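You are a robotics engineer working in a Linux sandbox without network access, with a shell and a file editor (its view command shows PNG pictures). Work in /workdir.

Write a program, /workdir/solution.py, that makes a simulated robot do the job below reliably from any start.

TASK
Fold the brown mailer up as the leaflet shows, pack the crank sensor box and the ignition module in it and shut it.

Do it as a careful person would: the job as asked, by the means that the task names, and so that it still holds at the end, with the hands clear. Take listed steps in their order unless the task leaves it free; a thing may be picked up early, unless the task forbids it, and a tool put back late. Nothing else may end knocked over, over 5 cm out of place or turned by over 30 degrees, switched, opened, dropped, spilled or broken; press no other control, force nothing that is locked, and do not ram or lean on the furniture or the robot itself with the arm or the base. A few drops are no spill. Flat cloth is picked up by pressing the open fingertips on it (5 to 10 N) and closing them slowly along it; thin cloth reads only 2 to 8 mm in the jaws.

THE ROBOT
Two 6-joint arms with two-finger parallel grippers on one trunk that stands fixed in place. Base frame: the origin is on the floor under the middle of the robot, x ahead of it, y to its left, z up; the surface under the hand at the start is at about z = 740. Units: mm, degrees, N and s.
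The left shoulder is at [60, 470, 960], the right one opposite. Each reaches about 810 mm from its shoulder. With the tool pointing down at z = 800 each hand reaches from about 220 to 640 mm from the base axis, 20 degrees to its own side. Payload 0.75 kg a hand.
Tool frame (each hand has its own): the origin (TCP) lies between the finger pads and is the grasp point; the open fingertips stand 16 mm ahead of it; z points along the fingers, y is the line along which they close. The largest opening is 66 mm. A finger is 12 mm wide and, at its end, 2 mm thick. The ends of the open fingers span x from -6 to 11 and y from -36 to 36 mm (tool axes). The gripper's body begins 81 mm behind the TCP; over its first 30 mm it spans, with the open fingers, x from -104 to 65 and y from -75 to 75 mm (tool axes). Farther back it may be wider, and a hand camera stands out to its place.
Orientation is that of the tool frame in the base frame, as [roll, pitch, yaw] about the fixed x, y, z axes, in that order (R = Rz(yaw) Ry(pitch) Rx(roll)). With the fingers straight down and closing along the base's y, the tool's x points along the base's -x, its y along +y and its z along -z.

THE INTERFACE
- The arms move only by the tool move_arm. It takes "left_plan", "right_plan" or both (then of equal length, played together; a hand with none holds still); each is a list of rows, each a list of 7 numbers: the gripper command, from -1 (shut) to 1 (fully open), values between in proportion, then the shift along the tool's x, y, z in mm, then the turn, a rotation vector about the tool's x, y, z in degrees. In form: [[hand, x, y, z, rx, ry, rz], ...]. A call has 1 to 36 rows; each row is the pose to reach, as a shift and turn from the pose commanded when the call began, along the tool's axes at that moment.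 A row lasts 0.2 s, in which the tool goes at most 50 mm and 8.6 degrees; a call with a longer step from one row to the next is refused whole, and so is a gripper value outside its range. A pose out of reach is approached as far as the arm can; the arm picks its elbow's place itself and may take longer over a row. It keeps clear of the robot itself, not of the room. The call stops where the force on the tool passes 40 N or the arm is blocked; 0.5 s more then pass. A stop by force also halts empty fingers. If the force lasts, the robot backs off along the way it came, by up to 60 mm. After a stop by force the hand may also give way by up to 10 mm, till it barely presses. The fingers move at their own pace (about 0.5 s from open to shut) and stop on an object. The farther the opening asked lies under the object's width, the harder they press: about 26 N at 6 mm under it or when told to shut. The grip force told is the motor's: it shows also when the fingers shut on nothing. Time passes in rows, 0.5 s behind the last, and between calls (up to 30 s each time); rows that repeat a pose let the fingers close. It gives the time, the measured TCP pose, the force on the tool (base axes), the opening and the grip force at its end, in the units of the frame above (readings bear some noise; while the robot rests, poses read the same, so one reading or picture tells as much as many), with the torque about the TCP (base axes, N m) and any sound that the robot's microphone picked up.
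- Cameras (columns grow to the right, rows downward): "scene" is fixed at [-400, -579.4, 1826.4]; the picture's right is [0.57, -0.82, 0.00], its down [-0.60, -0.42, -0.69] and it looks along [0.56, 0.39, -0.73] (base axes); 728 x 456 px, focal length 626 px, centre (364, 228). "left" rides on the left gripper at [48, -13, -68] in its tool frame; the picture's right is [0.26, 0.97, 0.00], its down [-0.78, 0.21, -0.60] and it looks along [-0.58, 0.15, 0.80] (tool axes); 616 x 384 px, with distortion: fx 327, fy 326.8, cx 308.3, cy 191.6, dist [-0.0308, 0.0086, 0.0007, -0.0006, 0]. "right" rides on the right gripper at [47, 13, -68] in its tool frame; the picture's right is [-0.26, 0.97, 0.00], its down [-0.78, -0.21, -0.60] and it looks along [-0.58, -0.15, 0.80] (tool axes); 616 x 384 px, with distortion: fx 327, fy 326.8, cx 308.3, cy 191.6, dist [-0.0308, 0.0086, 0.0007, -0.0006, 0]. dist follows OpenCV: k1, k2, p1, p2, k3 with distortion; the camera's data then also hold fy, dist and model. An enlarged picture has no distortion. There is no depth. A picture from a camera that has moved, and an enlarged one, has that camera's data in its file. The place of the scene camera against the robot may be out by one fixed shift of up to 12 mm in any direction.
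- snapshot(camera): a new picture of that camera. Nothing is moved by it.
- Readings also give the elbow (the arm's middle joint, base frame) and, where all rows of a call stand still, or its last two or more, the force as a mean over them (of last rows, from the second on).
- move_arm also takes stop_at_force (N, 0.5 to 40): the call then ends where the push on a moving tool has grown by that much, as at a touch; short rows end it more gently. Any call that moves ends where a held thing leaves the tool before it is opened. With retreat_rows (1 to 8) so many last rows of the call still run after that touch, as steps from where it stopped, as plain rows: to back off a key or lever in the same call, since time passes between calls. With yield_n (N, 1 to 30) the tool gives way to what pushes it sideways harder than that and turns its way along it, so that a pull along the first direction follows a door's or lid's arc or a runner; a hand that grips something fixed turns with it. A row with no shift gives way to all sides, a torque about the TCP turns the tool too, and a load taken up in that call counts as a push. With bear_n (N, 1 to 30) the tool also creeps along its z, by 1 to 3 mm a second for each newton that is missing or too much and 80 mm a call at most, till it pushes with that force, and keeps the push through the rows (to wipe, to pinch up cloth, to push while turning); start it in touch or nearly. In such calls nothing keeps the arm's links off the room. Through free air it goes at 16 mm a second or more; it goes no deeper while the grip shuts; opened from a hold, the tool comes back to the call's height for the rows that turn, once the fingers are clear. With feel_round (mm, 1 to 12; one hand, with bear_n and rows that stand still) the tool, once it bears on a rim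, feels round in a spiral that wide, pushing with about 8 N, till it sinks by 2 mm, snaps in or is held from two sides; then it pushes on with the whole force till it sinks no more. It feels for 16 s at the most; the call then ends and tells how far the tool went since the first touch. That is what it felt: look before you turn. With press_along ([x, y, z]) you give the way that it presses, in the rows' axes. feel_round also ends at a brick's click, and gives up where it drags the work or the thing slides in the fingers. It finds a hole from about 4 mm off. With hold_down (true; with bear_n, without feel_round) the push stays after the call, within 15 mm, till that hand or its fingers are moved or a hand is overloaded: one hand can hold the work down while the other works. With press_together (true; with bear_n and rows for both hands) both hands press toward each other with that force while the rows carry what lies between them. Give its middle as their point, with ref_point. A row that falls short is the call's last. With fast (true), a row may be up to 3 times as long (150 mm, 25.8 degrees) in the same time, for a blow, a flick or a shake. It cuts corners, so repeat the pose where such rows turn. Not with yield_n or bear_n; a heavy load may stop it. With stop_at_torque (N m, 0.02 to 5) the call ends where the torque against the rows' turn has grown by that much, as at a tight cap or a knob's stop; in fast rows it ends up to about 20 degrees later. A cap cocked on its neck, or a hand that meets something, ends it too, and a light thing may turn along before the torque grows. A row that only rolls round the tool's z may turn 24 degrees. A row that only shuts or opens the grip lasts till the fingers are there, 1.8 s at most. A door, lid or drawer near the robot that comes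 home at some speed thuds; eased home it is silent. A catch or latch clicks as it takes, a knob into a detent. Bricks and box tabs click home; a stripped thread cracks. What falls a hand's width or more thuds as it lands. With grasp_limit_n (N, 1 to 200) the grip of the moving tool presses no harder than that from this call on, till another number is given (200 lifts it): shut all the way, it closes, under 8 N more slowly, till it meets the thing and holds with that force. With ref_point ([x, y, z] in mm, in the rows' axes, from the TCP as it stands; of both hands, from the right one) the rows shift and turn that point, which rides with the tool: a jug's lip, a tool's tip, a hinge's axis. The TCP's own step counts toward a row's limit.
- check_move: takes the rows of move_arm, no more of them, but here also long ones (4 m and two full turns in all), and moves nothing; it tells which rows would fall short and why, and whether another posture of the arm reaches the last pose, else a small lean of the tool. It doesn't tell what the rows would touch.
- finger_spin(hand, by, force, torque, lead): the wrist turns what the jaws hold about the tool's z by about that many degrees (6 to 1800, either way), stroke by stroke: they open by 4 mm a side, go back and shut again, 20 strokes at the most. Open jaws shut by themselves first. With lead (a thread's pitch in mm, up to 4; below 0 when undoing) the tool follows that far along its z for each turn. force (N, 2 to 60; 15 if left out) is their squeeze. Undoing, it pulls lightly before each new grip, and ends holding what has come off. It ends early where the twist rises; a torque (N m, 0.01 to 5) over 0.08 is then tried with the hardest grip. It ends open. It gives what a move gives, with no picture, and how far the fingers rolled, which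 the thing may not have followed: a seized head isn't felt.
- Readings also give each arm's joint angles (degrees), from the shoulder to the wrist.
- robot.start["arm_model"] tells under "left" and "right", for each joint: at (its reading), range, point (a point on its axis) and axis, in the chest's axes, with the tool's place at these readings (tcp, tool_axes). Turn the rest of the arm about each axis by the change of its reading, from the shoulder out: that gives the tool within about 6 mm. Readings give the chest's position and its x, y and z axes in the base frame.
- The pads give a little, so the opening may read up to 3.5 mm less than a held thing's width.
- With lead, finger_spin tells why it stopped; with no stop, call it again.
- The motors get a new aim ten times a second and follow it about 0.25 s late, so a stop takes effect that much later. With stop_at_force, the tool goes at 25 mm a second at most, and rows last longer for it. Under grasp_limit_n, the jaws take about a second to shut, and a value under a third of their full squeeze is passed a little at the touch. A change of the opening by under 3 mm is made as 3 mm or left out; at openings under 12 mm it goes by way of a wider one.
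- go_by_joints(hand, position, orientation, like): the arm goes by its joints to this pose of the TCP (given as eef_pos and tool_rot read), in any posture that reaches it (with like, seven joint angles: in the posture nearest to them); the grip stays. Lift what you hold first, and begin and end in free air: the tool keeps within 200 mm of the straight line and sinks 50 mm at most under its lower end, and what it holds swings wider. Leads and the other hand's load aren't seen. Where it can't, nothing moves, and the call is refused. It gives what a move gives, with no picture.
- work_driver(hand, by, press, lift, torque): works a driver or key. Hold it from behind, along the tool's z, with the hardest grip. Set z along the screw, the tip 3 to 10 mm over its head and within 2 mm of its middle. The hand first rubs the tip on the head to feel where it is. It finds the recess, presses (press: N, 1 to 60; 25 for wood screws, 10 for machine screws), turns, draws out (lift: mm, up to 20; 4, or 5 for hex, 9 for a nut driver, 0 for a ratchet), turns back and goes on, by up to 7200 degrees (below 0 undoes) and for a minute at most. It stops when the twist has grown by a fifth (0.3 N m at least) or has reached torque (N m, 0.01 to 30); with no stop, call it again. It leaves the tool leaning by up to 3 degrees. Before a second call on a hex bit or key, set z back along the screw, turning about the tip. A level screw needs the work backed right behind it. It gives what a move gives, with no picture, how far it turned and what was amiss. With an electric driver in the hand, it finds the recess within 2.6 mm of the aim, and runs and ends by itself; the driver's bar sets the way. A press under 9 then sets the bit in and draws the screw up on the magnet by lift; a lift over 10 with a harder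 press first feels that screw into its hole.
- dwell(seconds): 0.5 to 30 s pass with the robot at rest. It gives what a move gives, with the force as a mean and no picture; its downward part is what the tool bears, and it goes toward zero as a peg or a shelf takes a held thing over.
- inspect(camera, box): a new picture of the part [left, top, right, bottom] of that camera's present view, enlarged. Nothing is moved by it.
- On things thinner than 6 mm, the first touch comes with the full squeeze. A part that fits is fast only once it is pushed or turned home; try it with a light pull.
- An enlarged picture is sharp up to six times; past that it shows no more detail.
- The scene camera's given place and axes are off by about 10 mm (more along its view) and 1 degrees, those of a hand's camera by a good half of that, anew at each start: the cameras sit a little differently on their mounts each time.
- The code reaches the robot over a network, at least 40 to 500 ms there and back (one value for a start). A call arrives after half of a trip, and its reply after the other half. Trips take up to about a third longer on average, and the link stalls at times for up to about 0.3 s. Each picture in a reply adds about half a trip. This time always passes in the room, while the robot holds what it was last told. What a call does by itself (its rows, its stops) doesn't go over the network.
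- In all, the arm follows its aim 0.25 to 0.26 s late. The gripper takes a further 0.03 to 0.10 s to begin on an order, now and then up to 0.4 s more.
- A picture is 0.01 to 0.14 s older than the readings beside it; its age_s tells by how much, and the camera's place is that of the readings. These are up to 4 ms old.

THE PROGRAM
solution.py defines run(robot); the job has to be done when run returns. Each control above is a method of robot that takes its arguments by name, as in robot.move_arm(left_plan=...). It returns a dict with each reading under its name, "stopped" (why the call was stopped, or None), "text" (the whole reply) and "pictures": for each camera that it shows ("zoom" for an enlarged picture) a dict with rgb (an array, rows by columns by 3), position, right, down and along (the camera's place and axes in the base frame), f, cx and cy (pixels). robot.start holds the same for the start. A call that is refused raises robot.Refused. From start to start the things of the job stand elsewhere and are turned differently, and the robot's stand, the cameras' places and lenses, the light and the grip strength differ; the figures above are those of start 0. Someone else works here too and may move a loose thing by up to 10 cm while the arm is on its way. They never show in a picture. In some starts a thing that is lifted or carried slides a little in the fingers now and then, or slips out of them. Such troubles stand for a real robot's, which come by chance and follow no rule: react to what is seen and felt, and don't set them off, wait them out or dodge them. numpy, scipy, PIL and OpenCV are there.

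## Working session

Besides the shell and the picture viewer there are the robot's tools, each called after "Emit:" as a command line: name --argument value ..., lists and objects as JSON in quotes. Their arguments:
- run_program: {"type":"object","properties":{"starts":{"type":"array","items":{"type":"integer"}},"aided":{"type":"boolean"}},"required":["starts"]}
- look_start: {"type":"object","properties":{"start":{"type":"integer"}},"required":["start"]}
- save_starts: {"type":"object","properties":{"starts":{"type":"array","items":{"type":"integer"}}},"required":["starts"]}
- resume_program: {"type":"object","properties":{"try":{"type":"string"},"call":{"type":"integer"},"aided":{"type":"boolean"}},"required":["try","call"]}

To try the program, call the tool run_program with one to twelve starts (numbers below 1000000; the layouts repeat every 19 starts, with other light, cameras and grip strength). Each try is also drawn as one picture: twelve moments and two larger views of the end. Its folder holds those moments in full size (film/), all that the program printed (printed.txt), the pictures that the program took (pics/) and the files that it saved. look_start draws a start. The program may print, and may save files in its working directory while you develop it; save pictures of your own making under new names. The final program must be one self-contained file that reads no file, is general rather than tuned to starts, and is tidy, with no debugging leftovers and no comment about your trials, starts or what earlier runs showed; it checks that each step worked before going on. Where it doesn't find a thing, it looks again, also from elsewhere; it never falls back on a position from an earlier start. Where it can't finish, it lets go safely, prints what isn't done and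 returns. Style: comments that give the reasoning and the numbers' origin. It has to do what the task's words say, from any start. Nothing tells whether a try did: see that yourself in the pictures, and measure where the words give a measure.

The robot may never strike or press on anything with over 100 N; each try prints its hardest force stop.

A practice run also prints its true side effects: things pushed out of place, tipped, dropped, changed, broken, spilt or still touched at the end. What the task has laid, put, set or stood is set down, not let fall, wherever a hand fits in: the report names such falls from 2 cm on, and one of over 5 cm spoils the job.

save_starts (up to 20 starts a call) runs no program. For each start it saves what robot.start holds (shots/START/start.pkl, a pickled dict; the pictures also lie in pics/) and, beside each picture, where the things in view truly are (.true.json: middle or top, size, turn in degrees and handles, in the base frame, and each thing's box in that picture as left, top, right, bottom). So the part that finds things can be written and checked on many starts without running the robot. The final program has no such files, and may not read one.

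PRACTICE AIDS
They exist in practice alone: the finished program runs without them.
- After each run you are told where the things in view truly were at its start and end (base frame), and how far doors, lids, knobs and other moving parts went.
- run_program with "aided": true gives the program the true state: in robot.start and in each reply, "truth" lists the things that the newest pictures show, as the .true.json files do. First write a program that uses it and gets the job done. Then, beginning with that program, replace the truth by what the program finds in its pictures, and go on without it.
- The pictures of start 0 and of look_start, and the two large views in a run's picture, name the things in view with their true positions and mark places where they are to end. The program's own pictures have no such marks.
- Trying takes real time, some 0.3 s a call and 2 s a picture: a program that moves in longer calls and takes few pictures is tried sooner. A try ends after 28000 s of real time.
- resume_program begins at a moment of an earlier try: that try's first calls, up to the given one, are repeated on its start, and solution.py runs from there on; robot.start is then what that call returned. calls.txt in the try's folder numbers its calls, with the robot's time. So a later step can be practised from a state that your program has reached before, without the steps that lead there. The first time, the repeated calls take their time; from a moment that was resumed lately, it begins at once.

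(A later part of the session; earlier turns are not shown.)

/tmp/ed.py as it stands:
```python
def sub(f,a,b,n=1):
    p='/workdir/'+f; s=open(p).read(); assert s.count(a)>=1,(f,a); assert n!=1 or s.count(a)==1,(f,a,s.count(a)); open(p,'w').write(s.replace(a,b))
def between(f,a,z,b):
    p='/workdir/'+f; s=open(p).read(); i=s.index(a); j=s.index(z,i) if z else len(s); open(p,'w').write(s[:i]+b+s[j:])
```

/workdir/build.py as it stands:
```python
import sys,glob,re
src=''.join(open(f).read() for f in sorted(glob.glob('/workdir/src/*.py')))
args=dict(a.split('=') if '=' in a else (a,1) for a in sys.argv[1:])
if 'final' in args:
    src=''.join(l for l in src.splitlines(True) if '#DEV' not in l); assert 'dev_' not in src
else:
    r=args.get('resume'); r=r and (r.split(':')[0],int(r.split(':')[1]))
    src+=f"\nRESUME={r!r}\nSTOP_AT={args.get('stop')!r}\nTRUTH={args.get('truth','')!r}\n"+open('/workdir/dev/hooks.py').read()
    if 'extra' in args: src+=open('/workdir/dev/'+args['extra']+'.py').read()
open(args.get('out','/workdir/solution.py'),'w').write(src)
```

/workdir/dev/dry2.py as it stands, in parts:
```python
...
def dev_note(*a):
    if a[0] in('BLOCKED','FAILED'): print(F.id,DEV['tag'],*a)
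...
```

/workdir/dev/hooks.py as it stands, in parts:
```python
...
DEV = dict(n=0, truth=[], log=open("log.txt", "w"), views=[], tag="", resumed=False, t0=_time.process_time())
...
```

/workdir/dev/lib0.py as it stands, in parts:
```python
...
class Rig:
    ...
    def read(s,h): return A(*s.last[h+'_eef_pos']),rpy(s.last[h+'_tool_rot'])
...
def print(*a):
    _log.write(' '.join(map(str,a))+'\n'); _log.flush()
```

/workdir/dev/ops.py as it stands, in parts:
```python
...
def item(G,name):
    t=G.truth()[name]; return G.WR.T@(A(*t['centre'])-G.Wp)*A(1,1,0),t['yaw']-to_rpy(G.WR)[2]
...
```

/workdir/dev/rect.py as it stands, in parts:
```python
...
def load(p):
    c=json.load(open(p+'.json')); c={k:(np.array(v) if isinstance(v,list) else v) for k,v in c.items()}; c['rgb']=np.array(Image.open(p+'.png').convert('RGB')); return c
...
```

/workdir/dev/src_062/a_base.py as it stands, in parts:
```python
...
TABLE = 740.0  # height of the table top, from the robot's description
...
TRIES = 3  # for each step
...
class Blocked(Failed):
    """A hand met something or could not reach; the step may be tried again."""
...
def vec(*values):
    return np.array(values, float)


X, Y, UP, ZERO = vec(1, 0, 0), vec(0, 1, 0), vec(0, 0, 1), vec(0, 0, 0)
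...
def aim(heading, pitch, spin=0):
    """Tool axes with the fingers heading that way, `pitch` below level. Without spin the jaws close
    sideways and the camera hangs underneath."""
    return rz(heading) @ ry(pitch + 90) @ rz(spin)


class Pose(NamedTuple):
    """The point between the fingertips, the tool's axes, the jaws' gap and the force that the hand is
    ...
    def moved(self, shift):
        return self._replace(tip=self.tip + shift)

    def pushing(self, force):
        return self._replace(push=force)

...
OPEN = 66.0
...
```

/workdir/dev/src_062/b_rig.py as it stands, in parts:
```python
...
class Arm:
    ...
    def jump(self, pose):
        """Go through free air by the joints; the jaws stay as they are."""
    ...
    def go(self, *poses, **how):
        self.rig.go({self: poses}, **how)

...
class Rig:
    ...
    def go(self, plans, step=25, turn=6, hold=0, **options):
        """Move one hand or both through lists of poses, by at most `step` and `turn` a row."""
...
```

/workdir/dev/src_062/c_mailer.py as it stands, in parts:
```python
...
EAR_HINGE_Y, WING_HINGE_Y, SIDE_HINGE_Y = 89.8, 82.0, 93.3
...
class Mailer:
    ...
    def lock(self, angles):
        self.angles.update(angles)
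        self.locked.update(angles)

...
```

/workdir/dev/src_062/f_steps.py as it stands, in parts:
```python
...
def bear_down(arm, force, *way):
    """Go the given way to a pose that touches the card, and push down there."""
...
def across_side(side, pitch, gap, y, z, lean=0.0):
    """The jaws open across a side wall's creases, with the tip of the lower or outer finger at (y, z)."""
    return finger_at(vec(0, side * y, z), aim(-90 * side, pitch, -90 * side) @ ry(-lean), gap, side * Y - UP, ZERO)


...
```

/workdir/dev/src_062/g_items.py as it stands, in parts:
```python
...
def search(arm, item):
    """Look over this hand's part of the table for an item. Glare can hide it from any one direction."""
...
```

```bash
cd /workdir && python3 dev/mv2.py 062_start49 395 409 r "right outer wall,right wall top,right inner wall,front wall,back wall" | cut -c1-260; python3 dev/mv2.py 062_start49 400 409 l | cut -c1-200; grep -n "roll in the right" runs/062_start53/log.txt runs/062_start55/log.txt; cat dev/roll_stats.py
```

```text
395 go_b t664 | r aim -11 -215 210 off 12 -29 -94 F 1 0 1 w66 || row=50 rwt=10 riw=12 fw=84 bw=88 bw@47 -2 2  
396 move t666 | r aim -0 -222 44 off -0 0 0 F -2 -1 2 w40 || row=50 rwt=10 riw=12  
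397 move t672 | r aim 0 -77 56 off 3 -2 2 F -0 -1 -0 w43 || row=90 rwt=65 riw=24 bw=88 bw@47 -2 2  
398 move t675 | r aim 0 -81 27 off -1 0 -2 F -2 -1 3 w29 || row=90 rwt=94 riw=60 fw=85 fw@-61 -1 1  
399 move t677 | r aim 0 -82 23 off -1 -0 1 F -4 -4 2 w24 || row=90 rwt=95 riw=66 fw=85 fw@-61 -1 1  
400 move t678 | r aim -0 -90 24 off -0 1 3 F 0 2 -1 w9 || row=90 rwt=69 riw=111 fw=85 fw@-61 -1 2  
401 move t679 | r aim -0 -90 24 off -0 1 2 F 1 2 1 w8 || row=90 rwt=67 riw=113 fw=85 fw@-61 -1 1  
402 move t681 | r aim -0 -90 10 off 0 1 16 F -11 -9 28 w8 || row=90 rwt=69 riw=111 fw=85 fw@-60 -1 1  
403 move t682 | r aim -0 -90 10 off -0 3 2 F -1 -1 -0 w66 || row=87 rwt=66 riw=83 fw=85 bw=88 bw@48 -2 2  
404 move t685 | r aim -20 -170 130 off -23 31 -16 F 9 30 -21 w66 || row=89 rwt=69 riw=98 bw=88 bw@9 -50 69  
405 go_b t686 | r aim -20 -170 130 off -5 -2 17 F -1 1 0 w66 || row=52 rwt=50 riw=63 fw=85 bw=80 bw@21 -144 2 stopped (left hand): the force on the tool passed its limit  
406 move t687 | r aim -25 -172 147 off 1 -0 -1 F 1 0 1 w66 || row=52 rwt=50 riw=62 fw=85 bw=84 bw@31 -143 2  
407 move t688 | r aim -25 -172 147 off 1 -0 -1 F -0 1 2 w66 || row=52 rwt=50 riw=62 fw=85 bw=84 bw@31 -143 2  
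408 move t692 | r aim -25 -172 147 off 1 -0 -1 F 0 0 2 w66 || row=52 rwt=50 riw=62 fw=85 bw=84 bw@31 -143 2  
409 go_b t694 | r aim -25 -172 147 off 1 -0 -1 F 1 1 1 w66 || row=52 rwt=50 riw=62 fw=85 bw=84 bw@31 -143 2  
400 move t678 | l aim 0 152 5 off -2 -0 1 F 3 0 30 w66  
401 move t679 | l aim 0 152 5 off -2 -0 0 F 2 0 31 w66  
402 move t681 | l aim 0 152 5 off -2 0 0 F 2 0 29 w66  
403 move t682 | l aim 0 152 5 off -2 0 0 F 2 1 30 w66  
404 move t685 | l aim 0 152 5 off -30 -31 4 F -6 -17 29 w66  
405 go_b t686 | l aim 0 152 5 off -30 -24 -2 F 1 1 2 w66 stopped (left hand): the force on the tool passed its limit  
406 move t687 | l aim -30 128 3 off -0 0 0 F 3 -3 20 w65  
407 move t688 | l aim -30 128 3 off 3 -2 9 F -1 0 -2 w66  
408 move t692 | l aim 0 175 90 off 2 -2 9 F 2 -2 -2 w66  
409 go_b t694 | l aim 0 175 90 off -11 42 113 F 1 1 -1 w66  
runs/062_start53/log.txt:51:roll in the right side (356, 636s)
runs/062_start55/log.txt:50:roll in the right side (365, 653s)
import sys,pickle,glob,re,numpy as np
f=lambda v:' '.join(f'{x:3.0f}' for x in v)
for d in sorted(sum((glob.glob(f'/workdir/runs/{a}') for a in sys.argv[1:]),[])):
    log=open(d+'/log.txt').read()
    M=pickle.load(open(d+'/moves.pkl','rb'))
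    for h in ('right','left'):
        def ang(r):
            T={t['name'].replace('brown mailer ',''):t.get('now') for t in r.get('truth',[])}
            return [T.get(f'{h} {w}',np.nan) for w in ('wall top','inner wall')]
        s=''
        for tagw in ('curl','raise'):
            dw=[m for m in M if m[1]==f'{tagw} the {h} side' and m[2]=='dwell']
            if dw: s+=f(ang(dw[-1][3]))+' |'
        R=[m for m in M if m[1]==f'roll in the {h} side']
        k=1 if h=='left' else -1
        idx=[i for i,m in enumerate(R) if m[2]=='move_arm' and m[4][k][0][2]==0 and abs(m[4][k][0][0][2]-764)<3]
        if not idx: continue
        i=idx[0]
        s+='|'+' |'.join(f(ang(m[3])) for m in R[i-4:i+1])
        print(f'{d[14:]:12s} {h[0]}',s,'click' if any('click' in str(m[3].get('heard')) for m in R[i-2:i+5]) else 'NO')
```

```bash
cd /workdir && cat > dev/slide_stats.py <<'E'
import sys,pickle,glob,re,numpy as np
for d in sorted(sum((glob.glob(f'/workdir/runs/{a}') for a in sys.argv[1:]),[])):
    try: M=pickle.load(open(d+'/moves.pkl','rb'))
    except Exception: continue
    for h in ('right','left'):
        def ang(r):
            T={t['name'].replace('brown mailer ',''):t.get('now') for t in r.get('truth',[])}
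            return ' '.join(f'{T.get(f"{h} {w}",np.nan):.0f}' for w in ('wall top','inner wall'))
        R=[m for m in M if m[1]==f'roll in the {h} side']
        k=1 if h=='left' else -1
        idx=[i for i,m in enumerate(R) if m[2]=='move_arm' and m[4][k][0][2]==0 and abs(m[4][k][0][0][2]-764)<3]
        if not idx: continue
        i=idx[0]; s=''
        fw=[t['now'] for m in R[:i] for t in m[3].get('truth',[]) if t['name'].endswith('front wall')]
        bw=[t['now'] for m in R[:i] for t in m[3].get('truth',[]) if t['name'].endswith('back wall')]
        for m in R[i:i+6]:
            if m[4][k][0][2]>0: break
            r=m[3]
            s+=f"| z{m[4][k][1][0][2]-740:.0f} w{r[h+'_gripper_width']:.1f} g{r[h+'_gripper_force']:.0f} F{r[h+'_ft_force'][2]:.0f} {ang(r)} {'C'*str(r.get('heard')).count('click')}"
        print(f'{d[14:].replace("_start",":"):7s} {h[0]} {fw[-1] if fw else 0:.0f} {bw[-1] if bw else 0:.0f}',s)
E
python3 dev/slide_stats.py '062*' '060*'
```

```text
060:21  r 86 88 | z26 w8.5 g27 F2 69 111 | z26 w8.8 g8 F0 69 111 | z12 w9.4 g6 F9 80 100 CC
060:21  l 88 88 | z26 w8.5 g33 F0 71 109 | z26 w8.8 g8 F-0 72 108 | z12 w9.4 g6 F8 80 100 CC
060:24  r 86 88 | z26 w8.5 g26 F2 69 111 | z26 w9.0 g8 F2 70 110 | z13 w9.2 g8 F11 80 100 CC
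060:24  l 88 88 | z26 w8.5 g26 F1 70 110 | z26 w9.0 g9 F0 70 110 | z12 w9.5 g7 F9 80 100 CC
060:26  r 87 87 | z24 w10.0 g31 F-2 51 126 | z23 w8.8 g6 F-2 59 121 | z12 w9.1 g7 F10 60 119 
060:28  r 86 87 | z26 w8.8 g27 F1 69 111 | z26 w8.8 g8 F0 69 111 | z10 w9.4 g6 F10 81 100 CC
060:28  l 88 88 | z26 w8.8 g24 F1 69 111 | z26 w8.4 g23 F0 68 112 | z25 w8.4 g24 F26 69 111 
060:29  r 86 86 | z26 w8.6 g33 F-0 69 111 | z25 w9.0 g8 F0 70 110 | z13 w9.3 g6 F9 80 100 CC
060:29  l 88 88 | z25 w9.0 g24 F-1 55 124 | z25 w8.3 g23 F-1 58 121 | z24 w8.3 g23 F28 60 120 
060:31  r 86 90 | z26 w8.6 g32 F2 69 111 | z26 w8.9 g8 F1 70 110 | z10 w9.2 g6 F8 80 100 CC
060:31  l 88 90 | z26 w8.6 g32 F-1 71 109 | z26 w8.9 g8 F0 72 109 | z12 w9.2 g6 F9 80 100 CC
060:32  r 87 90 | z27 w8.8 g20 F2 69 111 | z27 w8.4 g20 F1 69 111 | z22 w8.8 g20 F22 80 100 CC
060:32  l 88 90 | z25 w8.4 g33 F-1 68 112 | z25 w8.8 g8 F-1 69 111 | z11 w9.4 g6 F7 80 100 CC
060:33  r 85 86 | z24 w11.2 g26 F0 49 126 | z23 w9.8 g7 F-0 57 121 | z10 w9.3 g5 F7 60 120 
060:35  r 85 88 | z25 w8.6 g27 F1 69 111 | z25 w8.8 g8 F1 69 111 | z11 w9.4 g6 F9 80 100 CC
060:35  l 88 88 | z28 w8.6 g25 F2 69 111 | z27 w8.8 g8 F0 70 110 | z13 w9.4 g6 F9 80 100 CC
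060:38  r 85 86 | z27 w13.8 g14 F0 70 103 | z26 w8.8 g21 F1 76 104 | z25 w9.0 g8 F2 76 104 | z12 w9.2 g7 F10 80 100 CC
060:38  l 88 88 | z28 w21.0 g16 F-0 89 75 | z26 w8.8 g20 F2 80 100 CC| z26 w9.0 g8 F0 80 100 | z12 w9.2 g7 F9 80 100 
060:39  r 86 89 | z25 w8.7 g21 F2 70 110 | z25 w9.0 g7 F2 70 110 | z12 w9.2 g7 F10 80 101 CC
060:39  l 88 89 | z26 w9.0 g16 F2 70 110 | z26 w9.0 g7 F-1 70 110 | z13 w9.2 g7 F10 80 100 CC
062:2   r 87 89 | z26 w8.6 g33 F1 70 111 | z26 w8.9 g8 F0 70 110 | z9 w9.4 g6 F8 80 100 CC
062:2   l 88 89 | z26 w8.6 g24 F2 69 111 | z26 w8.4 g23 F2 68 112 | z10 w9.2 g5 F6 81 99 CC
062:26  r 86 88 | z25 w8.4 g32 F-0 69 111 | z25 w8.9 g8 F-1 69 111 | z11 w9.4 g6 F8 80 100 CC
062:26  l 88 88 | z26 w8.6 g33 F3 69 111 | z26 w8.9 g8 F1 69 111 | z11 w9.4 g6 F8 80 100 CC
062:29  r 88 87 | z26 w8.6 g33 F2 70 110 | z26 w9.0 g8 F2 71 110 | z12 w9.6 g7 F11 81 100 CC
062:29  l 88 88 | z26 w8.6 g32 F1 69 111 | z26 w9.0 g8 F1 70 110 | z13 w9.6 g6 F11 81 100 CC
062:33  r 87 87 | z26 w8.5 g31 F3 70 110 | z26 w8.8 g8 F1 70 110 | z10 w9.3 g6 F8 80 100 CC
062:33  l 88 88 | z26 w8.5 g31 F1 70 110 | z26 w8.8 g7 F1 70 110 | z11 w9.4 g5 F8 81 100 CC
062:41  r 85 85 | z26 w8.7 g28 F0 69 111 | z25 w8.8 g8 F1 69 111 | z12 w9.4 g8 F10 80 100 CC
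062:41  l 88 88 | z27 w8.7 g28 F1 69 111 | z27 w8.8 g8 F1 70 110 | z12 w9.4 g7 F9 81 100 CC
062:42  r 86 86 | z24 w8.8 g20 F1 69 111 | z24 w8.9 g9 F1 69 111 | z13 w9.2 g7 F11 80 100 CC
062:42  l 88 88 | z26 w8.6 g26 F0 70 111 | z26 w8.9 g8 F3 70 110 | z12 w9.2 g7 F11 81 100 CC
062:44  r 85 86 | z26 w8.6 g29 F3 69 111 | z26 w9.0 g6 F1 70 110 | z13 w9.1 g8 F11 80 100 CC
062:44  l 88 88 | z26 w8.6 g29 F2 69 111 | z26 w9.0 g7 F2 70 110 | z10 w9.6 g5 F7 80 100 CC
062:46  r 88 87 | z26 w8.6 g24 F1 70 110 | z26 w8.8 g8 F1 70 110 | z11 w9.4 g6 F8 80 100 CC
062:46  l 88 88 | z26 w8.8 g24 F1 70 110 | z26 w8.8 g8 F2 70 110 | z11 w9.6 g7 F7 80 100 CC
062:49  r 85 88 | z27 w8.7 g24 F-1 69 111 | z26 w8.3 g23 F1 67 113 | z26 w8.3 g23 F28 69 111 
062:53  r 84 86 | z24 w8.6 g33 F0 69 111 | z24 w9.0 g8 F-1 69 111 | z10 w9.4 g6 F8 80 101 CC
062:53  l 88 88 | z26 w8.6 g28 F0 69 111 | z26 w9.0 g8 F1 69 111 | z10 w9.4 g6 F8 80 100 CC
062:55  r 85 87 | z25 w8.4 g33 F1 69 111 | z25 w9.0 g8 F-0 69 111 | z11 w9.3 g6 F8 80 100 CC
062:55  l 88 88 | z27 w8.7 g32 F2 70 110 | z27 w9.0 g7 F1 70 110 | z11 w9.6 g6 F8 80 100 CC
062:56  r 87 88 | z26 w15.1 g23 F1 72 99 | z26 w8.6 g24 F2 71 109 | z25 w8.8 g8 F2 72 108 | z12 w9.2 g7 F11 80 100 CC
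062:56  l 88 88 | z26 w12.0 g16 F2 69 107 | z26 w8.6 g17 F0 73 108 | z11 w9.2 g6 F9 81 99 CC
```

```bash
cd /workdir && python3 - <<'E'
exec(open('dev/ed.py').read())
between('src/f_steps.py','''    arm.jump(across_side(side, 24, OPEN, 260, 80))''','''

# --------------------------------------------------------------------------------------------- lid''','''    near = across_side(side, 24, 40, 230, 25)
    raising = [across_side(side, 24, 40, 160, 25), across_side(side, 20, 50, 135, 28),
               across_side(side, 18, 50, 115, 38), *map(rolling, (35, 50, 65, 80, 95))]
    lowering = [*map(rolling, (105, 115, 125, 135, 145, 152))]
    ready = across_side(side, 94, 26, SIDE_HINGE_Y + 2, 24, lean)
    arm.jump(across_side(side, 24, OPEN, 260, 80))
    arm.go(across_side(side, 24, OPEN, 260, 40), near)
    for way in (raising, lowering):
        arm.go(*way, step=10, turn=4, hold=1)
    for _ in range(TRIES):
        dev_roll(locals())  #DEV
        arm.go(ready, turn=4, hold=1, grasp_limit_n=200)
        arm.go(across_side(side, 94, 10, SIDE_HINGE_Y + 2, 24, lean)._replace(gap=0), hold=2)
        if arm.gap > 12:  # more than the three plies: the tabs drag on the floor
            arm.go(astride(85, 24), astride(94, 24), turn=2, hold=1)
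        arm.go(astride(92, 24), hold=3, grasp_limit_n=7)
        if arm.rig.reply[arm.name + "_gripper_force"] < 12:  # else the fingers would not slide
            arm.go(astride(92, 10).pushing(-8 * UP), step=3, hold=1)
        if arm.rig.clicks > clicks:  # the ears are now held between the plies
            arm.rig.mailer.lock({("top", side): 86, ("inner", side): 94, ("front ear", side): 90,
                                 ("back ear", side): 90})
            arm.go(Pose(gap=OPEN, push=ZERO), hold=3, grasp_limit_n=200)
            arm.go(Pose(vec(0, side * 95, 110)), Pose(vec(-20, side * 170, 130)))
            return
        arm.go(Pose(gap=26, push=ZERO), hold=2)
    # Lifted straight off, the fingers would take the springing wall and the whole box with them.
    arm.go(ready, *lowering[::-1], *raising[::-1], near, step=10, turn=4, grasp_limit_n=200)
''')
open('dev/hooks.py','a').write('def dev_roll(L): pass\n')
open('dev/x_grip.py','w').write('''
def dev_roll(L):
    if DEV.get("rolled"): return
    DEV["rolled"] = True
    arm, side, ready, astride, lean = (L[k] for k in ("arm", "side", "ready", "astride", "lean"))
    def st(): return f" w{arm.gap:.1f} g{arm.rig.reply[arm.name + '_gripper_force']:.0f}"
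    for variant in ("limit", "gap7", "both"):
        line = variant
        for i in range(8):
            arm.go(ready, turn=4, hold=1, grasp_limit_n=200)
            arm.go(across_side(side, 94, 10, SIDE_HINGE_Y + 2, 24, lean)._replace(gap=0), hold=2); line += " |" + st()
            if variant == "limit": arm.go(astride(92, 24), hold=3, grasp_limit_n=7)
            if variant == "gap7": arm.go(astride(92, 24)._replace(gap=7), hold=3)
            if variant == "both": arm.go(astride(92, 24)._replace(gap=6), hold=3, grasp_limit_n=7)
            line += st()
            if arm.rig.reply[arm.name + '_gripper_force'] > 12:
                arm.go(Pose(), hold=2, grasp_limit_n=7); line += st()
        dev_note(line)
    arm.go(Pose(gap=26, push=ZERO), hold=2)
    arm.go(ready, *L["lowering"][::-1], *L["raising"][::-1], L["near"], step=10, turn=4, grasp_limit_n=200)
    arm.trail = arm.trail[-1:]
    raise Blocked("test")
''')
E
python3 build.py && python3 dev/dry2.py 12 fast=1 | tail -8; python3 build.py resume=062_start49:386 stop=pack_items extra=x_grip
```

```text
12 calls 563 t 1021
LIFT THE WING | r fin/table 4@12:115
CREASE THE FRONT WALL | r fin/table 4@12:130
RAISE THE BACK WALL | r fin/table 4@12:148
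RAISE THE RIGHT SIDE | HANDS r.tip 15@12:323
RAISE THE LEFT SIDE | HANDS r.rail 15@12:392
FOLD THE TUCK FLAP | HANDS r.rail 24@12:492 | HANDS r.cam 23@12:492
FOLD THE LEFT WING | HANDS r.rail 25@12:504
```

Emit:
resume_program --try "062_start49" --call 386 --aided true

```text
start 49: the program ran to its end; ended at 947 s after 171 calls; force stops 0; side effects: none; picture: runs/063_start49/film.png
truly, at the start (base frame, mm): brown mailer middle [349.0, 74.0, 741.0], turned -115.0 degrees; crank sensor box middle [452.0, -296.0, 749.0], turned 178.0 degrees; brown mailer inside top [352.0, 72.0, 743.0], turned -115.0 degrees; ignition module middle [327.0, 415.0, 748.0], turned -97.0 degrees; brown mailer right back ear middle [376.0, -65.0, 741.0], turned to 0.0 degrees (shut 90.0, open 0.0); brown mailer right outer wall middle [295.0, -39.0, 741.0], turned to -0.0 degrees (shut 90.0, open 0.0); brown mailer right wall top middle [280.0, -71.0, 741.0], turned to 0.0 degrees (shut 90.0, open 0.0); brown mailer right inner wall middle [265.0, -102.0, 741.0], turned to 0.0 degrees (shut 90.0, open 0.0); brown mailer right lid wing middle [457.0, -94.0, 741.0], turned to 0.0 degrees (shut 90.0, open 0.0); brown mailer back wall middle [426.0, 37.0, 741.0], turned to -0.0 degrees (shut 90.0, open 0.0); brown mailer right front ear middle [224.0, 7.0, 741.0], turned to -0.0 degrees (shut 90.0, open 0.0); brown mailer lid middle [502.0, 1.0, 741.0], turned to -0.0 degrees (shut 90.0, open 0.0); brown mailer front wall middle [272.0, 110.0, 741.0], turned to 0.0 degrees (shut 90.0, open 0.0); brown mailer tuck flap middle [574.0, -34.0, 741.0], turned to -0.0 degrees (shut 90.0, open 0.0); brown mailer left back ear middle [474.0, 140.0, 741.0], turned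 to 0.0 degrees (shut 90.0, open 0.0); brown mailer left front ear middle [322.0, 213.0, 741.0], turned to -0.0 degrees (shut 90.0, open 0.0)
truly, at the end (base frame, mm): brown mailer middle [418.0, 1.0, 741.0], turned -90.0 degrees; crank sensor box middle [527.0, -366.0, 749.0], turned 164.0 degrees; brown mailer inside top [422.0, 1.0, 743.0], turned -90.0 degrees; ignition module middle [531.0, 362.0, 748.0], turned 15.0 degrees; brown mailer right lid wing middle [473.0, -104.0, 857.0], turned to 0.3 degrees (shut 90.0, open 0.0); brown mailer left lid wing middle [473.0, 106.0, 857.0], turned to 0.1 degrees (shut 90.0, open 0.0); brown mailer right wall top middle [418.0, -89.0, 805.0], turned to 79.3 degrees (shut 90.0, open 0.0); brown mailer left wall top middle [418.0, 91.0, 805.0], turned to 80.5 degrees (shut 90.0, open 0.0); brown mailer right outer wall middle [418.0, -93.0, 773.0], turned to 89.7 degrees (shut 90.0, open 0.0); brown mailer left outer wall middle [418.0, 94.0, 773.0], turned to 89.6 degrees (shut 90.0, open 0.0); brown mailer right inner wall middle [418.0, -86.0, 775.0], turned to 100.3 degrees (shut 90.0, open 0.0); brown mailer right front ear middle [387.0, -89.0, 772.0], turned to 89.5 degrees (shut 90.0, open 0.0); brown mailer tuck flap middle [474.0, 1.0, 937.0], turned to 0.1 degrees (shut 90.0, open 0.0); brown mailer left front ear middle [387.0, 91.0, 772.0], turned to 89.5 degrees (shut 90.0, open 0.0); brown mailer left inner wall middle [418.0, 87.0, 775.0], turned to 98.8 degrees (shut 90.0, open 0.0); brown mailer right back ear middle [448.0, -89.0, 772.0], turned to 89.5 degrees (shut 90.0, open 0.0)
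truly, parts that move: brown mailer right back ear turns from 90 (shut) to 0 (open) degrees: 0 at the start, -34.7 to 156.1 on the way, 89.5 at the end; brown mailer right outer wall turns from 90 (shut) to 0 (open) degrees: -0 at the start, -0.1 to 90.4 on the way, 89.7 at the end; brown mailer right wall top turns from 90 (shut) to 0 (open) degrees: 0 at the start, -0.2 to 94.3 on the way, 79.3 at the end; brown mailer right inner wall turns from 90 (shut) to 0 (open) degrees: 0 at the start, 0 to 114.2 on the way, 100.3 at the end; brown mailer right lid wing turns from 90 (shut) to 0 (open) degrees: 0 at the start, -18.9 to 37.3 on the way, 0.3 at the end; brown mailer back wall turns from 90 (shut) to 0 (open) degrees: -0 at the start, -0 to 150.1 on the way, 89.4 at the end; brown mailer right front ear turns from 90 (shut) to 0 (open) degrees: -0 at the start, -24.2 to 155.4 on the way, 89.5 at the end; brown mailer lid turns from 90 (shut) to 0 (open) degrees: -0 at the start, -0.5 to 7.6 on the way, -0.1 at the end
The mailer is folded, packed and shut.
```

```bash
cd /workdir && cat runs/063_start49/log.txt | cut -c1-300
```

```text
roll in the right side (386, 646s)
  [395] q0.30  err [ 2.5 -0.4  0.3]  
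limit | w8.5 g33 w8.8 g7 | w8.5 g34 w8.8 g8 | w8.5 g33 w8.8 g8 | w8.5 g32 w8.8 g8 | w8.5 g32 w8.8 g8 | w8.5 g33 w8.8 g8 | w8.3 g33 w8.8 g7 | w8.3 g33 w8.8 g8
gap7 | w8.3 g30 w8.7 g10 | w8.5 g31 w8.8 g10 | w8.5 g32 w8.7 g10 | w8.3 g33 w8.7 g11 | w8.3 g33 w8.7 g11 | w8.3 g34 w8.7 g11 | w8.3 g34 w8.7 g11 | w8.3 g33 w8.7 g11
both | w8.3 g33 w8.8 g8 | w8.3 g33 w8.8 g8 | w8.3 g33 w8.8 g8 | w8.3 g33 w8.8 g8 | w8.3 g33 w8.8 g8 | w8.3 g33 w8.8 g8 | w8.3 g33 w8.8 g8 | w8.3 g32 w8.8 g8
BLOCKED test
  [481] q0.26 moved [3.9 2.1 0.4]   BW=86? ROW=52 RWT=8(50) RIW=102(66)
roll in the right side AGAIN (481, 785s)
  [486] q0.22    RWT=7(50) RIW=103(66)
   heard 494 click, click
  [498] q0.26    FW=88 ROW=91(90) RWT=86(79) RIW=94?
curl the left side (498, 819s)
  [508] q0.14    LFE=85 RWT=86(79) RIW=94(100)
  [522] q0.15    LWT=4? LIW=6? RWT=86(79) RIW=94(100)
raise the left side (522, 861s)
  [531] q0.17    LFE=88(90) LOW=52(50) LWT=14? LIW=5? RWT=86(79) RIW=94(100)
roll in the left side (531, 891s)
  [542] q0.30    LIW=4(11) RWT=86(79) RIW=94(100)
   heard 550 click, click
  [554] q0.27    L=3(-0) LOW=93? LWT=86(80) LIW=94? RWT=86(79) RIW=94(100)
END calls 557 t 947.1 cpu 23 FW=89 BW=87 L=3 LFE=90 LBE=90 LOW=90 LWT=86 LIW=94 RFE=90 RBE=90 ROW=90 RWT=86 RIW=94
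```

```bash
cd /workdir && python3 - <<'E'
exec(open('dev/ed.py').read())
sub('src/f_steps.py','''        arm.go(astride(92, 24), hold=3, grasp_limit_n=7)
        if arm.rig.reply[arm.name + "_gripper_force"] < 12:''','''        arm.go(astride(92, 24)._replace(gap=7), hold=3, grasp_limit_n=7)
        if arm.rig.reply[arm.name + "_gripper_force"] < 14:''')
E
sed -n '/fold the right wing/,$p' runs/062_start2/log.txt | cut -c1-200; python3 dev/mv2.py 062_start2 584 604 r "lid,tuck flap" | cut -c1-160; grep -B6 -A6 "has gone" runs/062_start44/log.txt | cut -c1-200
```

```text
fold the right wing (557, 957s)
  [566] q0.30 moved [-0.8 -3.1  0.1]   
  [579] q0.31    RLW=94 RWT=86(91)
tip the lid (582, 1013s)
  [593] q0.27    L=8? TF=57
tip the lid AGAIN (593, 1032s)
  [602] q0.27    L=26? TF=61(66)
shut the lid (602, 1050s)
  [610] q0.27    TF=58(66)
  [625] q0.29 moved [-1.5  2.5 -0.3]   L=83(92) TF=94(88)
  [630] q0.26    L=92?
END calls 632 t 1104.7 cpu 53 FW=89 BW=90 L=92 TF=94 LFE=90 LBE=90 LLW=95 LOW=90 LWT=86 LIW=94 RFE=90 RBE=90 RLW=95 ROW=90 RWT=86 RIW=94
584 move t1017 | r aim 39 -0 188 off 1 -3 1 F -3 -5 -1 w0 || l=-1 tf=65 bw@59 0 1  
585 move t1018 | r aim 39 -0 188 off 1 0 -0 F -3 -6 -1 w0 || l=-1 tf=65 bw@59 0 1  
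586 move t1019 | r aim 39 -0 188 off -1 2 -1 F 3 5 0 w0 || l=-1 tf=65 bw@59 0 1  
587 move t1020 | r aim 39 -0 188 off -1 1 -1 F 1 5 -1 w0 || l=-1 tf=65 bw@59 0 1  
588 move t1024 | r aim -37 0 126 off -3 2 -1 F 1 3 3 w0 || l=26 tf=99 bw@59 0 1  
589 dwel t1027 | r aim -37 0 126 off -3 1 -2 F 1 2 1 w0 || l=8 tf=66 bw@59 0 1  
590 move t1029 | r aim -4 0 198 off -2 2 -2 F -0 -2 -2 w0 || l=7 tf=56 bw@59 0 1  
591 go_b t1031 | r aim -4 0 198 off -4 -212 10 F 2 2 -0 w0 || tf=56  
592 move t1032 | r aim -10 -215 210 off 1 1 1 F 3 3 1 w66 || tf=56  
594 go_b t1035 | r aim -9 -216 210 off -18 133 13 F -2 -4 -1 w66 || l=7 tf=56 fw@-50 -0 1  
595 move t1037 | r aim 28 -0 186 off 1 -1 2 F -4 -5 -1 w0 || l=7 tf=56 bw@58 -0 1  
596 move t1038 | r aim 28 -0 186 off 0 -0 1 F -2 -4 0 w0 || l=7 tf=56 bw@58 -0 1  
597 move t1042 | r aim -37 -0 126 off -2 1 -1 F 1 3 2 w0 || l=46 tf=78 bw@58 -0 1  
598 dwel t1045 | r aim -37 -0 126 off -2 1 -1 F 2 3 2 w0 || l=46 tf=78 bw@58 -0 1  
599 move t1048 | r aim -4 0 198 off -0 -0 -4 F 0 -0 -2 w0 || l=24 tf=66 bw@60 -0 1  
600 go_b t1049 | r aim -4 0 198 off -5 -212 10 F 3 2 1 w0 || tf=66  
601 move t1050 | r aim -10 -215 210 off 0 0 0 F 3 2 -0 w66 || tf=66  
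603 go_b t1053 | r aim -12 -215 210 off 1 0 0 F 3 1 -0 w66 || l=24 tf=66 bw@58 -0 1  
604 move t1055 | r aim -12 -215 210 off 1 0 0 F 2 2 1 w66 || l=24 tf=66 bw@58 -0 1  
CAL 2.2 16 [287.7  93.9  26. ] off [-6.   0.7  0.2] L [ 0.2  0.4 -0.5  0.1  1.6  1.1] R [ 0.1  0.1  0.  -0.2  1.3  1.3]
park ignition module (56, 82s)
  [58] ignit [282.5 435.  233. ] 0.82 err [ 0.8 -3.7 -1.2] z748
  [61] ignit [354.5 440.   53. ] 0.42 err [  8.8  13.1 178.8] z749
BLOCKED the ignition module has gone
  [65] ignit [367.5 419.  234. ] 0.79 err [ 0.8 -5.  -0.2] z748
  [68] ignit [368.5 419.  234. ] 0.78 err [ 1.8 -5.  -0.2] z748
  [70] ignit [368.5 419.  234. ] 0.78 err [ 1.8 -5.  -0.2] z748
  [82] ignit [537.5 361.  194. ] 0.57 err [-1.5 -4.7 -0.2] z748
  [84] ignit [536. 360. 195.] 0.67 err [-3.  -5.7  0.8] z748
park crank sensor box (85, 122s)
```

```bash
cd /workdir && cat > dev/x_draw.py <<'E'

_put_aside = put_aside
def put_aside(arm, item):
    place = search(arm, item)
    to_local = arm.rig.mailer.to_local
    top = Pose(vec(place[0], place[1], TABLE + item.size[2]), aim(0, 115), 20)
    end = top.moved((222 - top.tip[0]) * X)
    try:
        bear_down(arm, 5, to_local(top.moved(vec(50, 0, 90))), to_local(top))
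        arm.go(to_local(end), Pose(push=ZERO), to_local(end.moved(30 * UP)), step=10)
    except Blocked as e: dev_note("pre", e)
    _put_aside(arm, item)
E
python3 build.py stop=crease_walls extra=x_draw
```

```text
(no output)
```

Emit:
run_program --starts '[2,7,0]' --aided true

```text
start 2: the program ran to its end; ended at 183 s after 132 calls; force stops 0; side effects: none; picture: runs/064_start2/film.png
truly, at the start (base frame, mm): brown mailer middle [271.0, -79.0, 741.0], turned -88.0 degrees; crank sensor box middle [283.0, -494.0, 749.0], turned -94.0 degrees; brown mailer inside top [275.0, -79.0, 743.0], turned -88.0 degrees; ignition module middle [341.0, 280.0, 748.0], turned 78.0 degrees; brown mailer left back ear middle [352.0, 37.0, 741.0], turned to 0.0 degrees (shut 90.0, open 0.0); brown mailer left wall top middle [266.0, 81.0, 741.0], turned to 0.0 degrees (shut 90.0, open 0.0); brown mailer left outer wall middle [267.0, 46.0, 741.0], turned to -0.0 degrees (shut 90.0, open 0.0); brown mailer left inner wall middle [265.0, 115.0, 741.0], turned to 0.0 degrees (shut 90.0, open 0.0); brown mailer left lid wing middle [437.0, 31.0, 741.0], turned to 0.0 degrees (shut 90.0, open 0.0); brown mailer back wall middle [356.0, -76.0, 741.0], turned to -0.0 degrees (shut 90.0, open 0.0); brown mailer left front ear middle [183.0, 32.0, 741.0], turned to -0.0 degrees (shut 90.0, open 0.0); brown mailer lid middle [440.0, -74.0, 741.0], turned to -0.0 degrees (shut 90.0, open 0.0); brown mailer right lid wing middle [443.0, -179.0, 741.0], turned to 0.0 degrees (shut 90.0, open 0.0); brown mailer right back ear middle [358.0, -190.0, 741.0], turned to 0.0 degrees (shut 90.0, open 0.0); brown mailer right inner wall middle [276.0,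 -273.0, 741.0], turned to 0.0 degrees (shut 90.0, open 0.0); brown mailer front wall middle [186.0, -81.0, 741.0], turned to 0.0 degrees (shut 90.0, open 0.0)
truly, at the end (base frame, mm): brown mailer middle [270.0, -85.0, 742.0], turned -89.0 degrees; crank sensor box middle [537.0, -370.0, 749.0], turned 164.0 degrees; brown mailer inside top [274.0, -84.0, 743.0], turned -89.0 degrees; ignition module middle [542.0, 365.0, 748.0], turned -166.0 degrees; brown mailer right inner wall middle [275.0, -279.0, 742.0], turned to 0.0 degrees (shut 90.0, open 0.0); brown mailer right wall top middle [274.0, -244.0, 741.0], turned to -0.0 degrees (shut 90.0, open 0.0); brown mailer right outer wall middle [273.0, -209.0, 742.0], turned to -0.0 degrees (shut 90.0, open 0.0); brown mailer right back ear middle [357.0, -196.0, 742.0], turned to 0.0 degrees (shut 90.0, open 0.0); brown mailer right front ear middle [189.0, -200.0, 742.0], turned to 0.0 degrees (shut 90.0, open 0.0); brown mailer right lid wing middle [442.0, -186.0, 742.0], turned to 0.0 degrees (shut 90.0, open 0.0); brown mailer left inner wall middle [266.0, 110.0, 742.0], turned to 0.0 degrees (shut 90.0, open 0.0); brown mailer back wall middle [356.0, -82.0, 742.0], turned to -0.0 degrees (shut 90.0, open 0.0); brown mailer left wall top middle [266.0, 75.0, 742.0], turned to 0.0 degrees (shut 90.0, open 0.0)
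truly, parts that move: brown mailer left back ear turns from 90 (shut) to 0 (open) degrees: 0 at the start, 0 to 0 on the way, 0 at the end; brown mailer left wall top turns from 90 (shut) to 0 (open) degrees: 0 at the start, 0 to 0 on the way, 0 at the end; brown mailer left outer wall turns from 90 (shut) to 0 (open) degrees: -0 at the start, -0 to -0 on the way, 0 at the end; brown mailer left inner wall turns from 90 (shut) to 0 (open) degrees: 0 at the start, 0 to 0 on the way, 0 at the end; brown mailer left lid wing turns from 90 (shut) to 0 (open) degrees: 0 at the start, 0 to 0 on the way, 0 at the end; brown mailer back wall turns from 90 (shut) to 0 (open) degrees: -0 at the start, -0 to -0 on the way, -0 at the end; brown mailer left front ear turns from 90 (shut) to 0 (open) degrees: -0 at the start, -0 to -0 on the way, 0 at the end; brown mailer lid turns from 90 (shut) to 0 (open) degrees: -0 at the start, -0 to -0 on the way, 0 at the end
The mailer is folded, packed and shut.

start 7: the program ran to its end; ended at 213 s after 122 calls; force stops 0; side effects: none; picture: runs/064_start7/film.png
truly, at the start (base frame, mm): brown mailer middle [355.0, -34.0, 741.0], turned -81.0 degrees; crank sensor box middle [332.0, -392.0, 749.0], turned -169.0 degrees; brown mailer inside top [359.0, -33.0, 743.0], turned -81.0 degrees; ignition module middle [374.0, 292.0, 748.0], turned -9.0 degrees; brown mailer left outer wall middle [335.0, 90.0, 741.0], turned to -0.0 degrees (shut 90.0, open 0.0); brown mailer left wall top middle [330.0, 124.0, 741.0], turned to 0.0 degrees (shut 90.0, open 0.0); brown mailer left back ear middle [420.0, 92.0, 741.0], turned to 0.0 degrees (shut 90.0, open 0.0); brown mailer left inner wall middle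 [324.0, 158.0, 741.0], turned to 0.0 degrees (shut 90.0, open 0.0); brown mailer left front ear middle [254.0, 65.0, 741.0], turned to -0.0 degrees (shut 90.0, open 0.0); brown mailer back wall middle [440.0, -20.0, 741.0], turned to -0.0 degrees (shut 90.0, open 0.0); brown mailer front wall middle [271.0, -47.0, 741.0], turned to 0.0 degrees (shut 90.0, open 0.0); brown mailer left lid wing middle [506.0, 97.0, 741.0], turned to 0.0 degrees (shut 90.0, open 0.0); brown mailer right inner wall middle [386.0, -225.0, 741.0], turned to 0.0 degrees (shut 90.0, open 0.0); brown mailer lid middle [523.0, -7.0, 741.0], turned to -0.0 degrees (shut 90.0, open 0.0); brown mailer right wall top middle [380.0, -191.0, 741.0], turned to 0.0 degrees (shut 90.0, open 0.0); brown mailer right outer wall middle [375.0, -157.0, 741.0], turned to -0.0 degrees (shut 90.0, open 0.0)
truly, at the end (base frame, mm): brown mailer middle [355.0, -34.0, 742.0], turned -81.0 degrees; crank sensor box middle [535.0, -367.0, 749.0], turned 163.0 degrees; ignition module middle [536.0, 361.0, 748.0], turned 15.0 degrees; brown mailer right inner wall middle [386.0, -225.0, 742.0], turned to 0.0 degrees (shut 90.0, open 0.0); brown mailer right wall top middle [380.0, -192.0, 742.0], turned to -0.0 degrees (shut 90.0, open 0.0); brown mailer left inner wall middle [324.0, 158.0, 742.0], turned to 0.0 degrees (shut 90.0, open 0.0); brown mailer right front ear middle [290.0, -159.0, 741.0], turned to 0.0 degrees (shut 90.0, open 0.0); brown mailer right outer wall middle [375.0, -157.0, 742.0], turned to 0.0 degrees (shut 90.0, open 0.0); brown mailer left wall top middle [330.0, 124.0, 742.0], turned to -0.0 degrees (shut 90.0, open 0.0); brown mailer right back ear middle [456.0, -133.0, 742.0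], turned to 0.0 degrees (shut 90.0, open 0.0); brown mailer left outer wall middle [335.0, 90.0, 742.0], turned to 0.0 degrees (shut 90.0, open 0.0); brown mailer left back ear middle [420.0, 92.0, 742.0], turned to 0.0 degrees (shut 90.0, open 0.0)
truly, parts that move: brown mailer left outer wall turns from 90 (shut) to 0 (open) degrees: -0 at the start, -0 to -0 on the way, 0 at the end; brown mailer left wall top turns from 90 (shut) to 0 (open) degrees: 0 at the start, 0 to 0 on the way, -0 at the end; brown mailer left back ear turns from 90 (shut) to 0 (open) degrees: 0 at the start, 0 to 0 on the way, 0 at the end; brown mailer left inner wall turns from 90 (shut) to 0 (open) degrees: 0 at the start, 0 to 0 on the way, 0 at the end; brown mailer left front ear turns from 90 (shut) to 0 (open) degrees: -0 at the start, -0 to -0 on the way, 0 at the end; brown mailer back wall turns from 90 (shut) to 0 (open) degrees: -0 at the start, -0 to -0 on the way, -0 at the end; brown mailer front wall turns from 90 (shut) to 0 (open) degrees: 0 at the start, 0 to 0 on the way, 0 at the end; brown mailer left lid wing turns from 90 (shut) to 0 (open) degrees: 0 at the start, 0 to 0 on the way, 0 at the end
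The mailer is folded, packed and shut.

start 0: the program ran to its end; ended at 244 s after 139 calls; force stops 0; side effects: none; picture: runs/064_start0/film.png
truly, at the start (base frame, mm): brown mailer middle [309.0, -155.0, 741.0], turned -57.0 degrees; crank sensor box middle [351.0, -497.0, 749.0], turned -80.0 degrees; brown mailer inside top [312.0, -153.0, 743.0], turned -57.0 degrees; ignition module middle [356.0, 252.0, 748.0], turned 79.0 degrees; brown mailer left back ear middle [317.0, -14.0, 741.0], turned to 0.0 degrees (shut 90.0, open 0.0); brown mailer left lid wing middle [394.0, 25.0, 741.0], turned to 0.0 degrees (shut 90.0, open 0.0); brown mailer back wall middle [381.0, -109.0, 741.0], turned to -0.0 degrees (shut 90.0, open 0.0); brown mailer lid middle [451.0, -63.0, 741.0], turned to -0.0 degrees (shut 90.0, open 0.0); brown mailer left outer wall middle [241.0, -51.0, 741.0], turned to -0.0 degrees (shut 90.0, open 0.0); brown mailer left wall top middle [222.0, -21.0, 741.0], turned to 0.0 degrees (shut 90.0, open 0.0); brown mailer left inner wall middle [203.0, 7.0, 741.0], turned to 0.0 degrees (shut 90.0, open 0.0); brown mailer tuck flap middle [518.0, -20.0, 741.0], turned to -0.0 degrees (shut 90.0, open 0.0); brown mailer right inner wall middle [415.0, -318.0, 741.0], turned to 0.0 degrees (shut 90.0, open 0.0); brown mailer right wall top middle [396.0, -290.0, 741.0], turned to 0.0 degrees (shut 90.0, open 0.0); brown mailer right outer wall middle [377.0, -260.0, 741.0], turned to -0.0 degrees (shut 90.0, open 0.0); brown mailer right front ear middle [300.0, -297.0, 741.0], turned to -0.0 degrees (shut 90.0, open 0.0)
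truly, at the end (base frame, mm): brown mailer middle [309.0, -156.0, 742.0], turned -57.0 degrees; crank sensor box middle [534.0, -366.0, 749.0], turned -15.0 degrees; brown mailer inside top [312.0, -153.0, 743.0], turned -57.0 degrees; ignition module middle [542.0, 362.0, 748.0], turned -165.0 degrees; brown mailer right front ear middle [300.0, -297.0, 742.0], turned to -0.0 degrees (shut 90.0, open 0.0); brown mailer right inner wall middle [415.0, -318.0, 741.0], turned to 0.0 degrees (shut 90.0, open 0.0); brown mailer right wall top middle [396.0, -290.0, 742.0], turned to -0.0 degrees (shut 90.0, open 0.0); brown mailer right outer wall middle [377.0, -260.0, 742.0], turned to -0.0 degrees (shut 90.0, open 0.0); brown mailer front wall middle [237.0, -202.0, 742.0], turned to -0.0 degrees (shut 90.0, open 0.0); brown mailer right back ear middle [441.0, -205.0, 742.0], turned to 0.0 degrees (shut 90.0, open 0.0); brown mailer back wall middle [381.0, -109.0, 742.0], turned to -0.0 degrees (shut 90.0, open 0.0); brown mailer right lid wing middle [508.0, -151.0, 742.0], turned to 0.0 degrees (shut 90.0, open 0.0)
truly, parts that move: brown mailer left back ear turns from 90 (shut) to 0 (open) degrees: 0 at the start, 0 to 0 on the way, 0 at the end; brown mailer left lid wing turns from 90 (shut) to 0 (open) degrees: 0 at the start, 0 to 0 on the way, 0 at the end; brown mailer back wall turns from 90 (shut) to 0 (open) degrees: -0 at the start, -0 to -0 on the way, -0 at the end; brown mailer lid turns from 90 (shut) to 0 (open) degrees: -0 at the start, -0 to -0 on the way, 0 at the end; brown mailer left outer wall turns from 90 (shut) to 0 (open) degrees: -0 at the start, -0 to -0 on the way, 0 at the end; brown mailer left wall top turns from 90 (shut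) to 0 (open) degrees: 0 at the start, 0 to 0 on the way, -0 at the end; brown mailer left inner wall turns from 90 (shut) to 0 (open) degrees: 0 at the start, 0 to 0 on the way, -0 at the end; brown mailer tuck flap turns from 90 (shut) to 0 (open) degrees: -0 at the start, -0 to -0 on the way, -0 at the end
The mailer is folded, packed and shut.
```

```bash
cd /workdir && for s in 2 7 0; do cat runs/064_start$s/log.txt | cut -c1-150 | sed 's/left hand out of reach, approached as far as the arm can//; s/ err .*//' | grep -v CAL| paste - - -; done
```

```text
park ignition module (52, 69s)	  [54] ignit [335. 281.  79.] 0.77	  [63] ignit [229. 279. 438.] 0.53
  [65] ignit [227.5 277.5  79. ] 0.83	  [73] ignit [320. 275.  78.] 0.79	  [76] ignit [321. 274.  78.] 0.76
  [81] ignit [321. 274.  78.] 0.75	  [95] ignit [533.5 363.5 195. ] 0.62	park crank sensor box (96, 130s)
  [98] crank [ 282.5 -488.5  267. ] 0.76	  [104] crank [ 227.5 -488.5  267. ] 0.75	  [112] crank [ 317.5 -487.5  266. ] 0.68
  [115] crank [ 320.  -491.5  267. ] 0.81	  [117] crank [ 320.  -491.5  266. ] 0.67	  [131] crank [ 531.5 -362.5  165. ] 0.65
END calls 132 t 183.1 cpu 11 		
park ignition module (53, 90s)	  [55] ignit [373.5 292.5 351. ] 0.77	  [64] ignit [251. 529.   0.] 0.43
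  [66] ignit [224.  293.5 352. ] 0.70	  [77] ignit [320. 291. 352.] 0.76	  [80] ignit [320. 291. 352.] 0.81
  [82] ignit [320. 291. 352.] 0.80	  [93] ignit [535.  362.5  15. ] 0.69	park crank sensor box (94, 164s)
  [96] crank [ 333.5 -389.   191. ] 0.77	  [102] crank [ 387.5 -392.5  190. ] 0.64	  [105] crank [ 388.5 -394.   191. ] 0.75
  [109] crank [ 389.5 -394.   190. ] 0.74	  [121] crank [ 535.  -362.5  164. ] 0.65	END calls 122 t 212.9 cpu 11 
park ignition module (55, 96s)	  [57] ignit [352.5 254.   79. ] 0.69	  [66] ignit [302.5 481.5 180. ] 0.35
  [68] ignit [443.5 252.5  78. ] 0.54	  [70] ignit [299.5 541.  178. ] 0.37	  [72] ignit [444. 254.  79.] 0.70
  [75] ignit [444. 254.  80.] 0.71	  [80] ignit [444. 254.  81.] 0.73	  [94] ignit [534.  361.5 195. ] 0.59
  [96] ignit [534.  361.5 195. ] 0.71	park crank sensor box (97, 168s)	  [99] crank [ 346.  -492.5  278. ] 0.62
  [106] crank [ 229.  -492.5  280. ] 0.75	  [117] crank [ 319. -495.  280.] 0.69	  [120] crank [ 320. -497.  280.] 0.78
  [125] crank [ 321. -497.  280.] 0.74	  [138] crank [ 527.  -363.5  345. ] 0.64	END calls 139 t 243.3 cpu 13 
```

```bash
cd /workdir && sed -i '/dev_roll(locals())/d' src/f_steps.py && python3 build.py && python3 dev/dry2.py 12 fast=1 | head -1; cp -r src dev/src_065
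```

```text
The mailer is folded, packed and shut.
```

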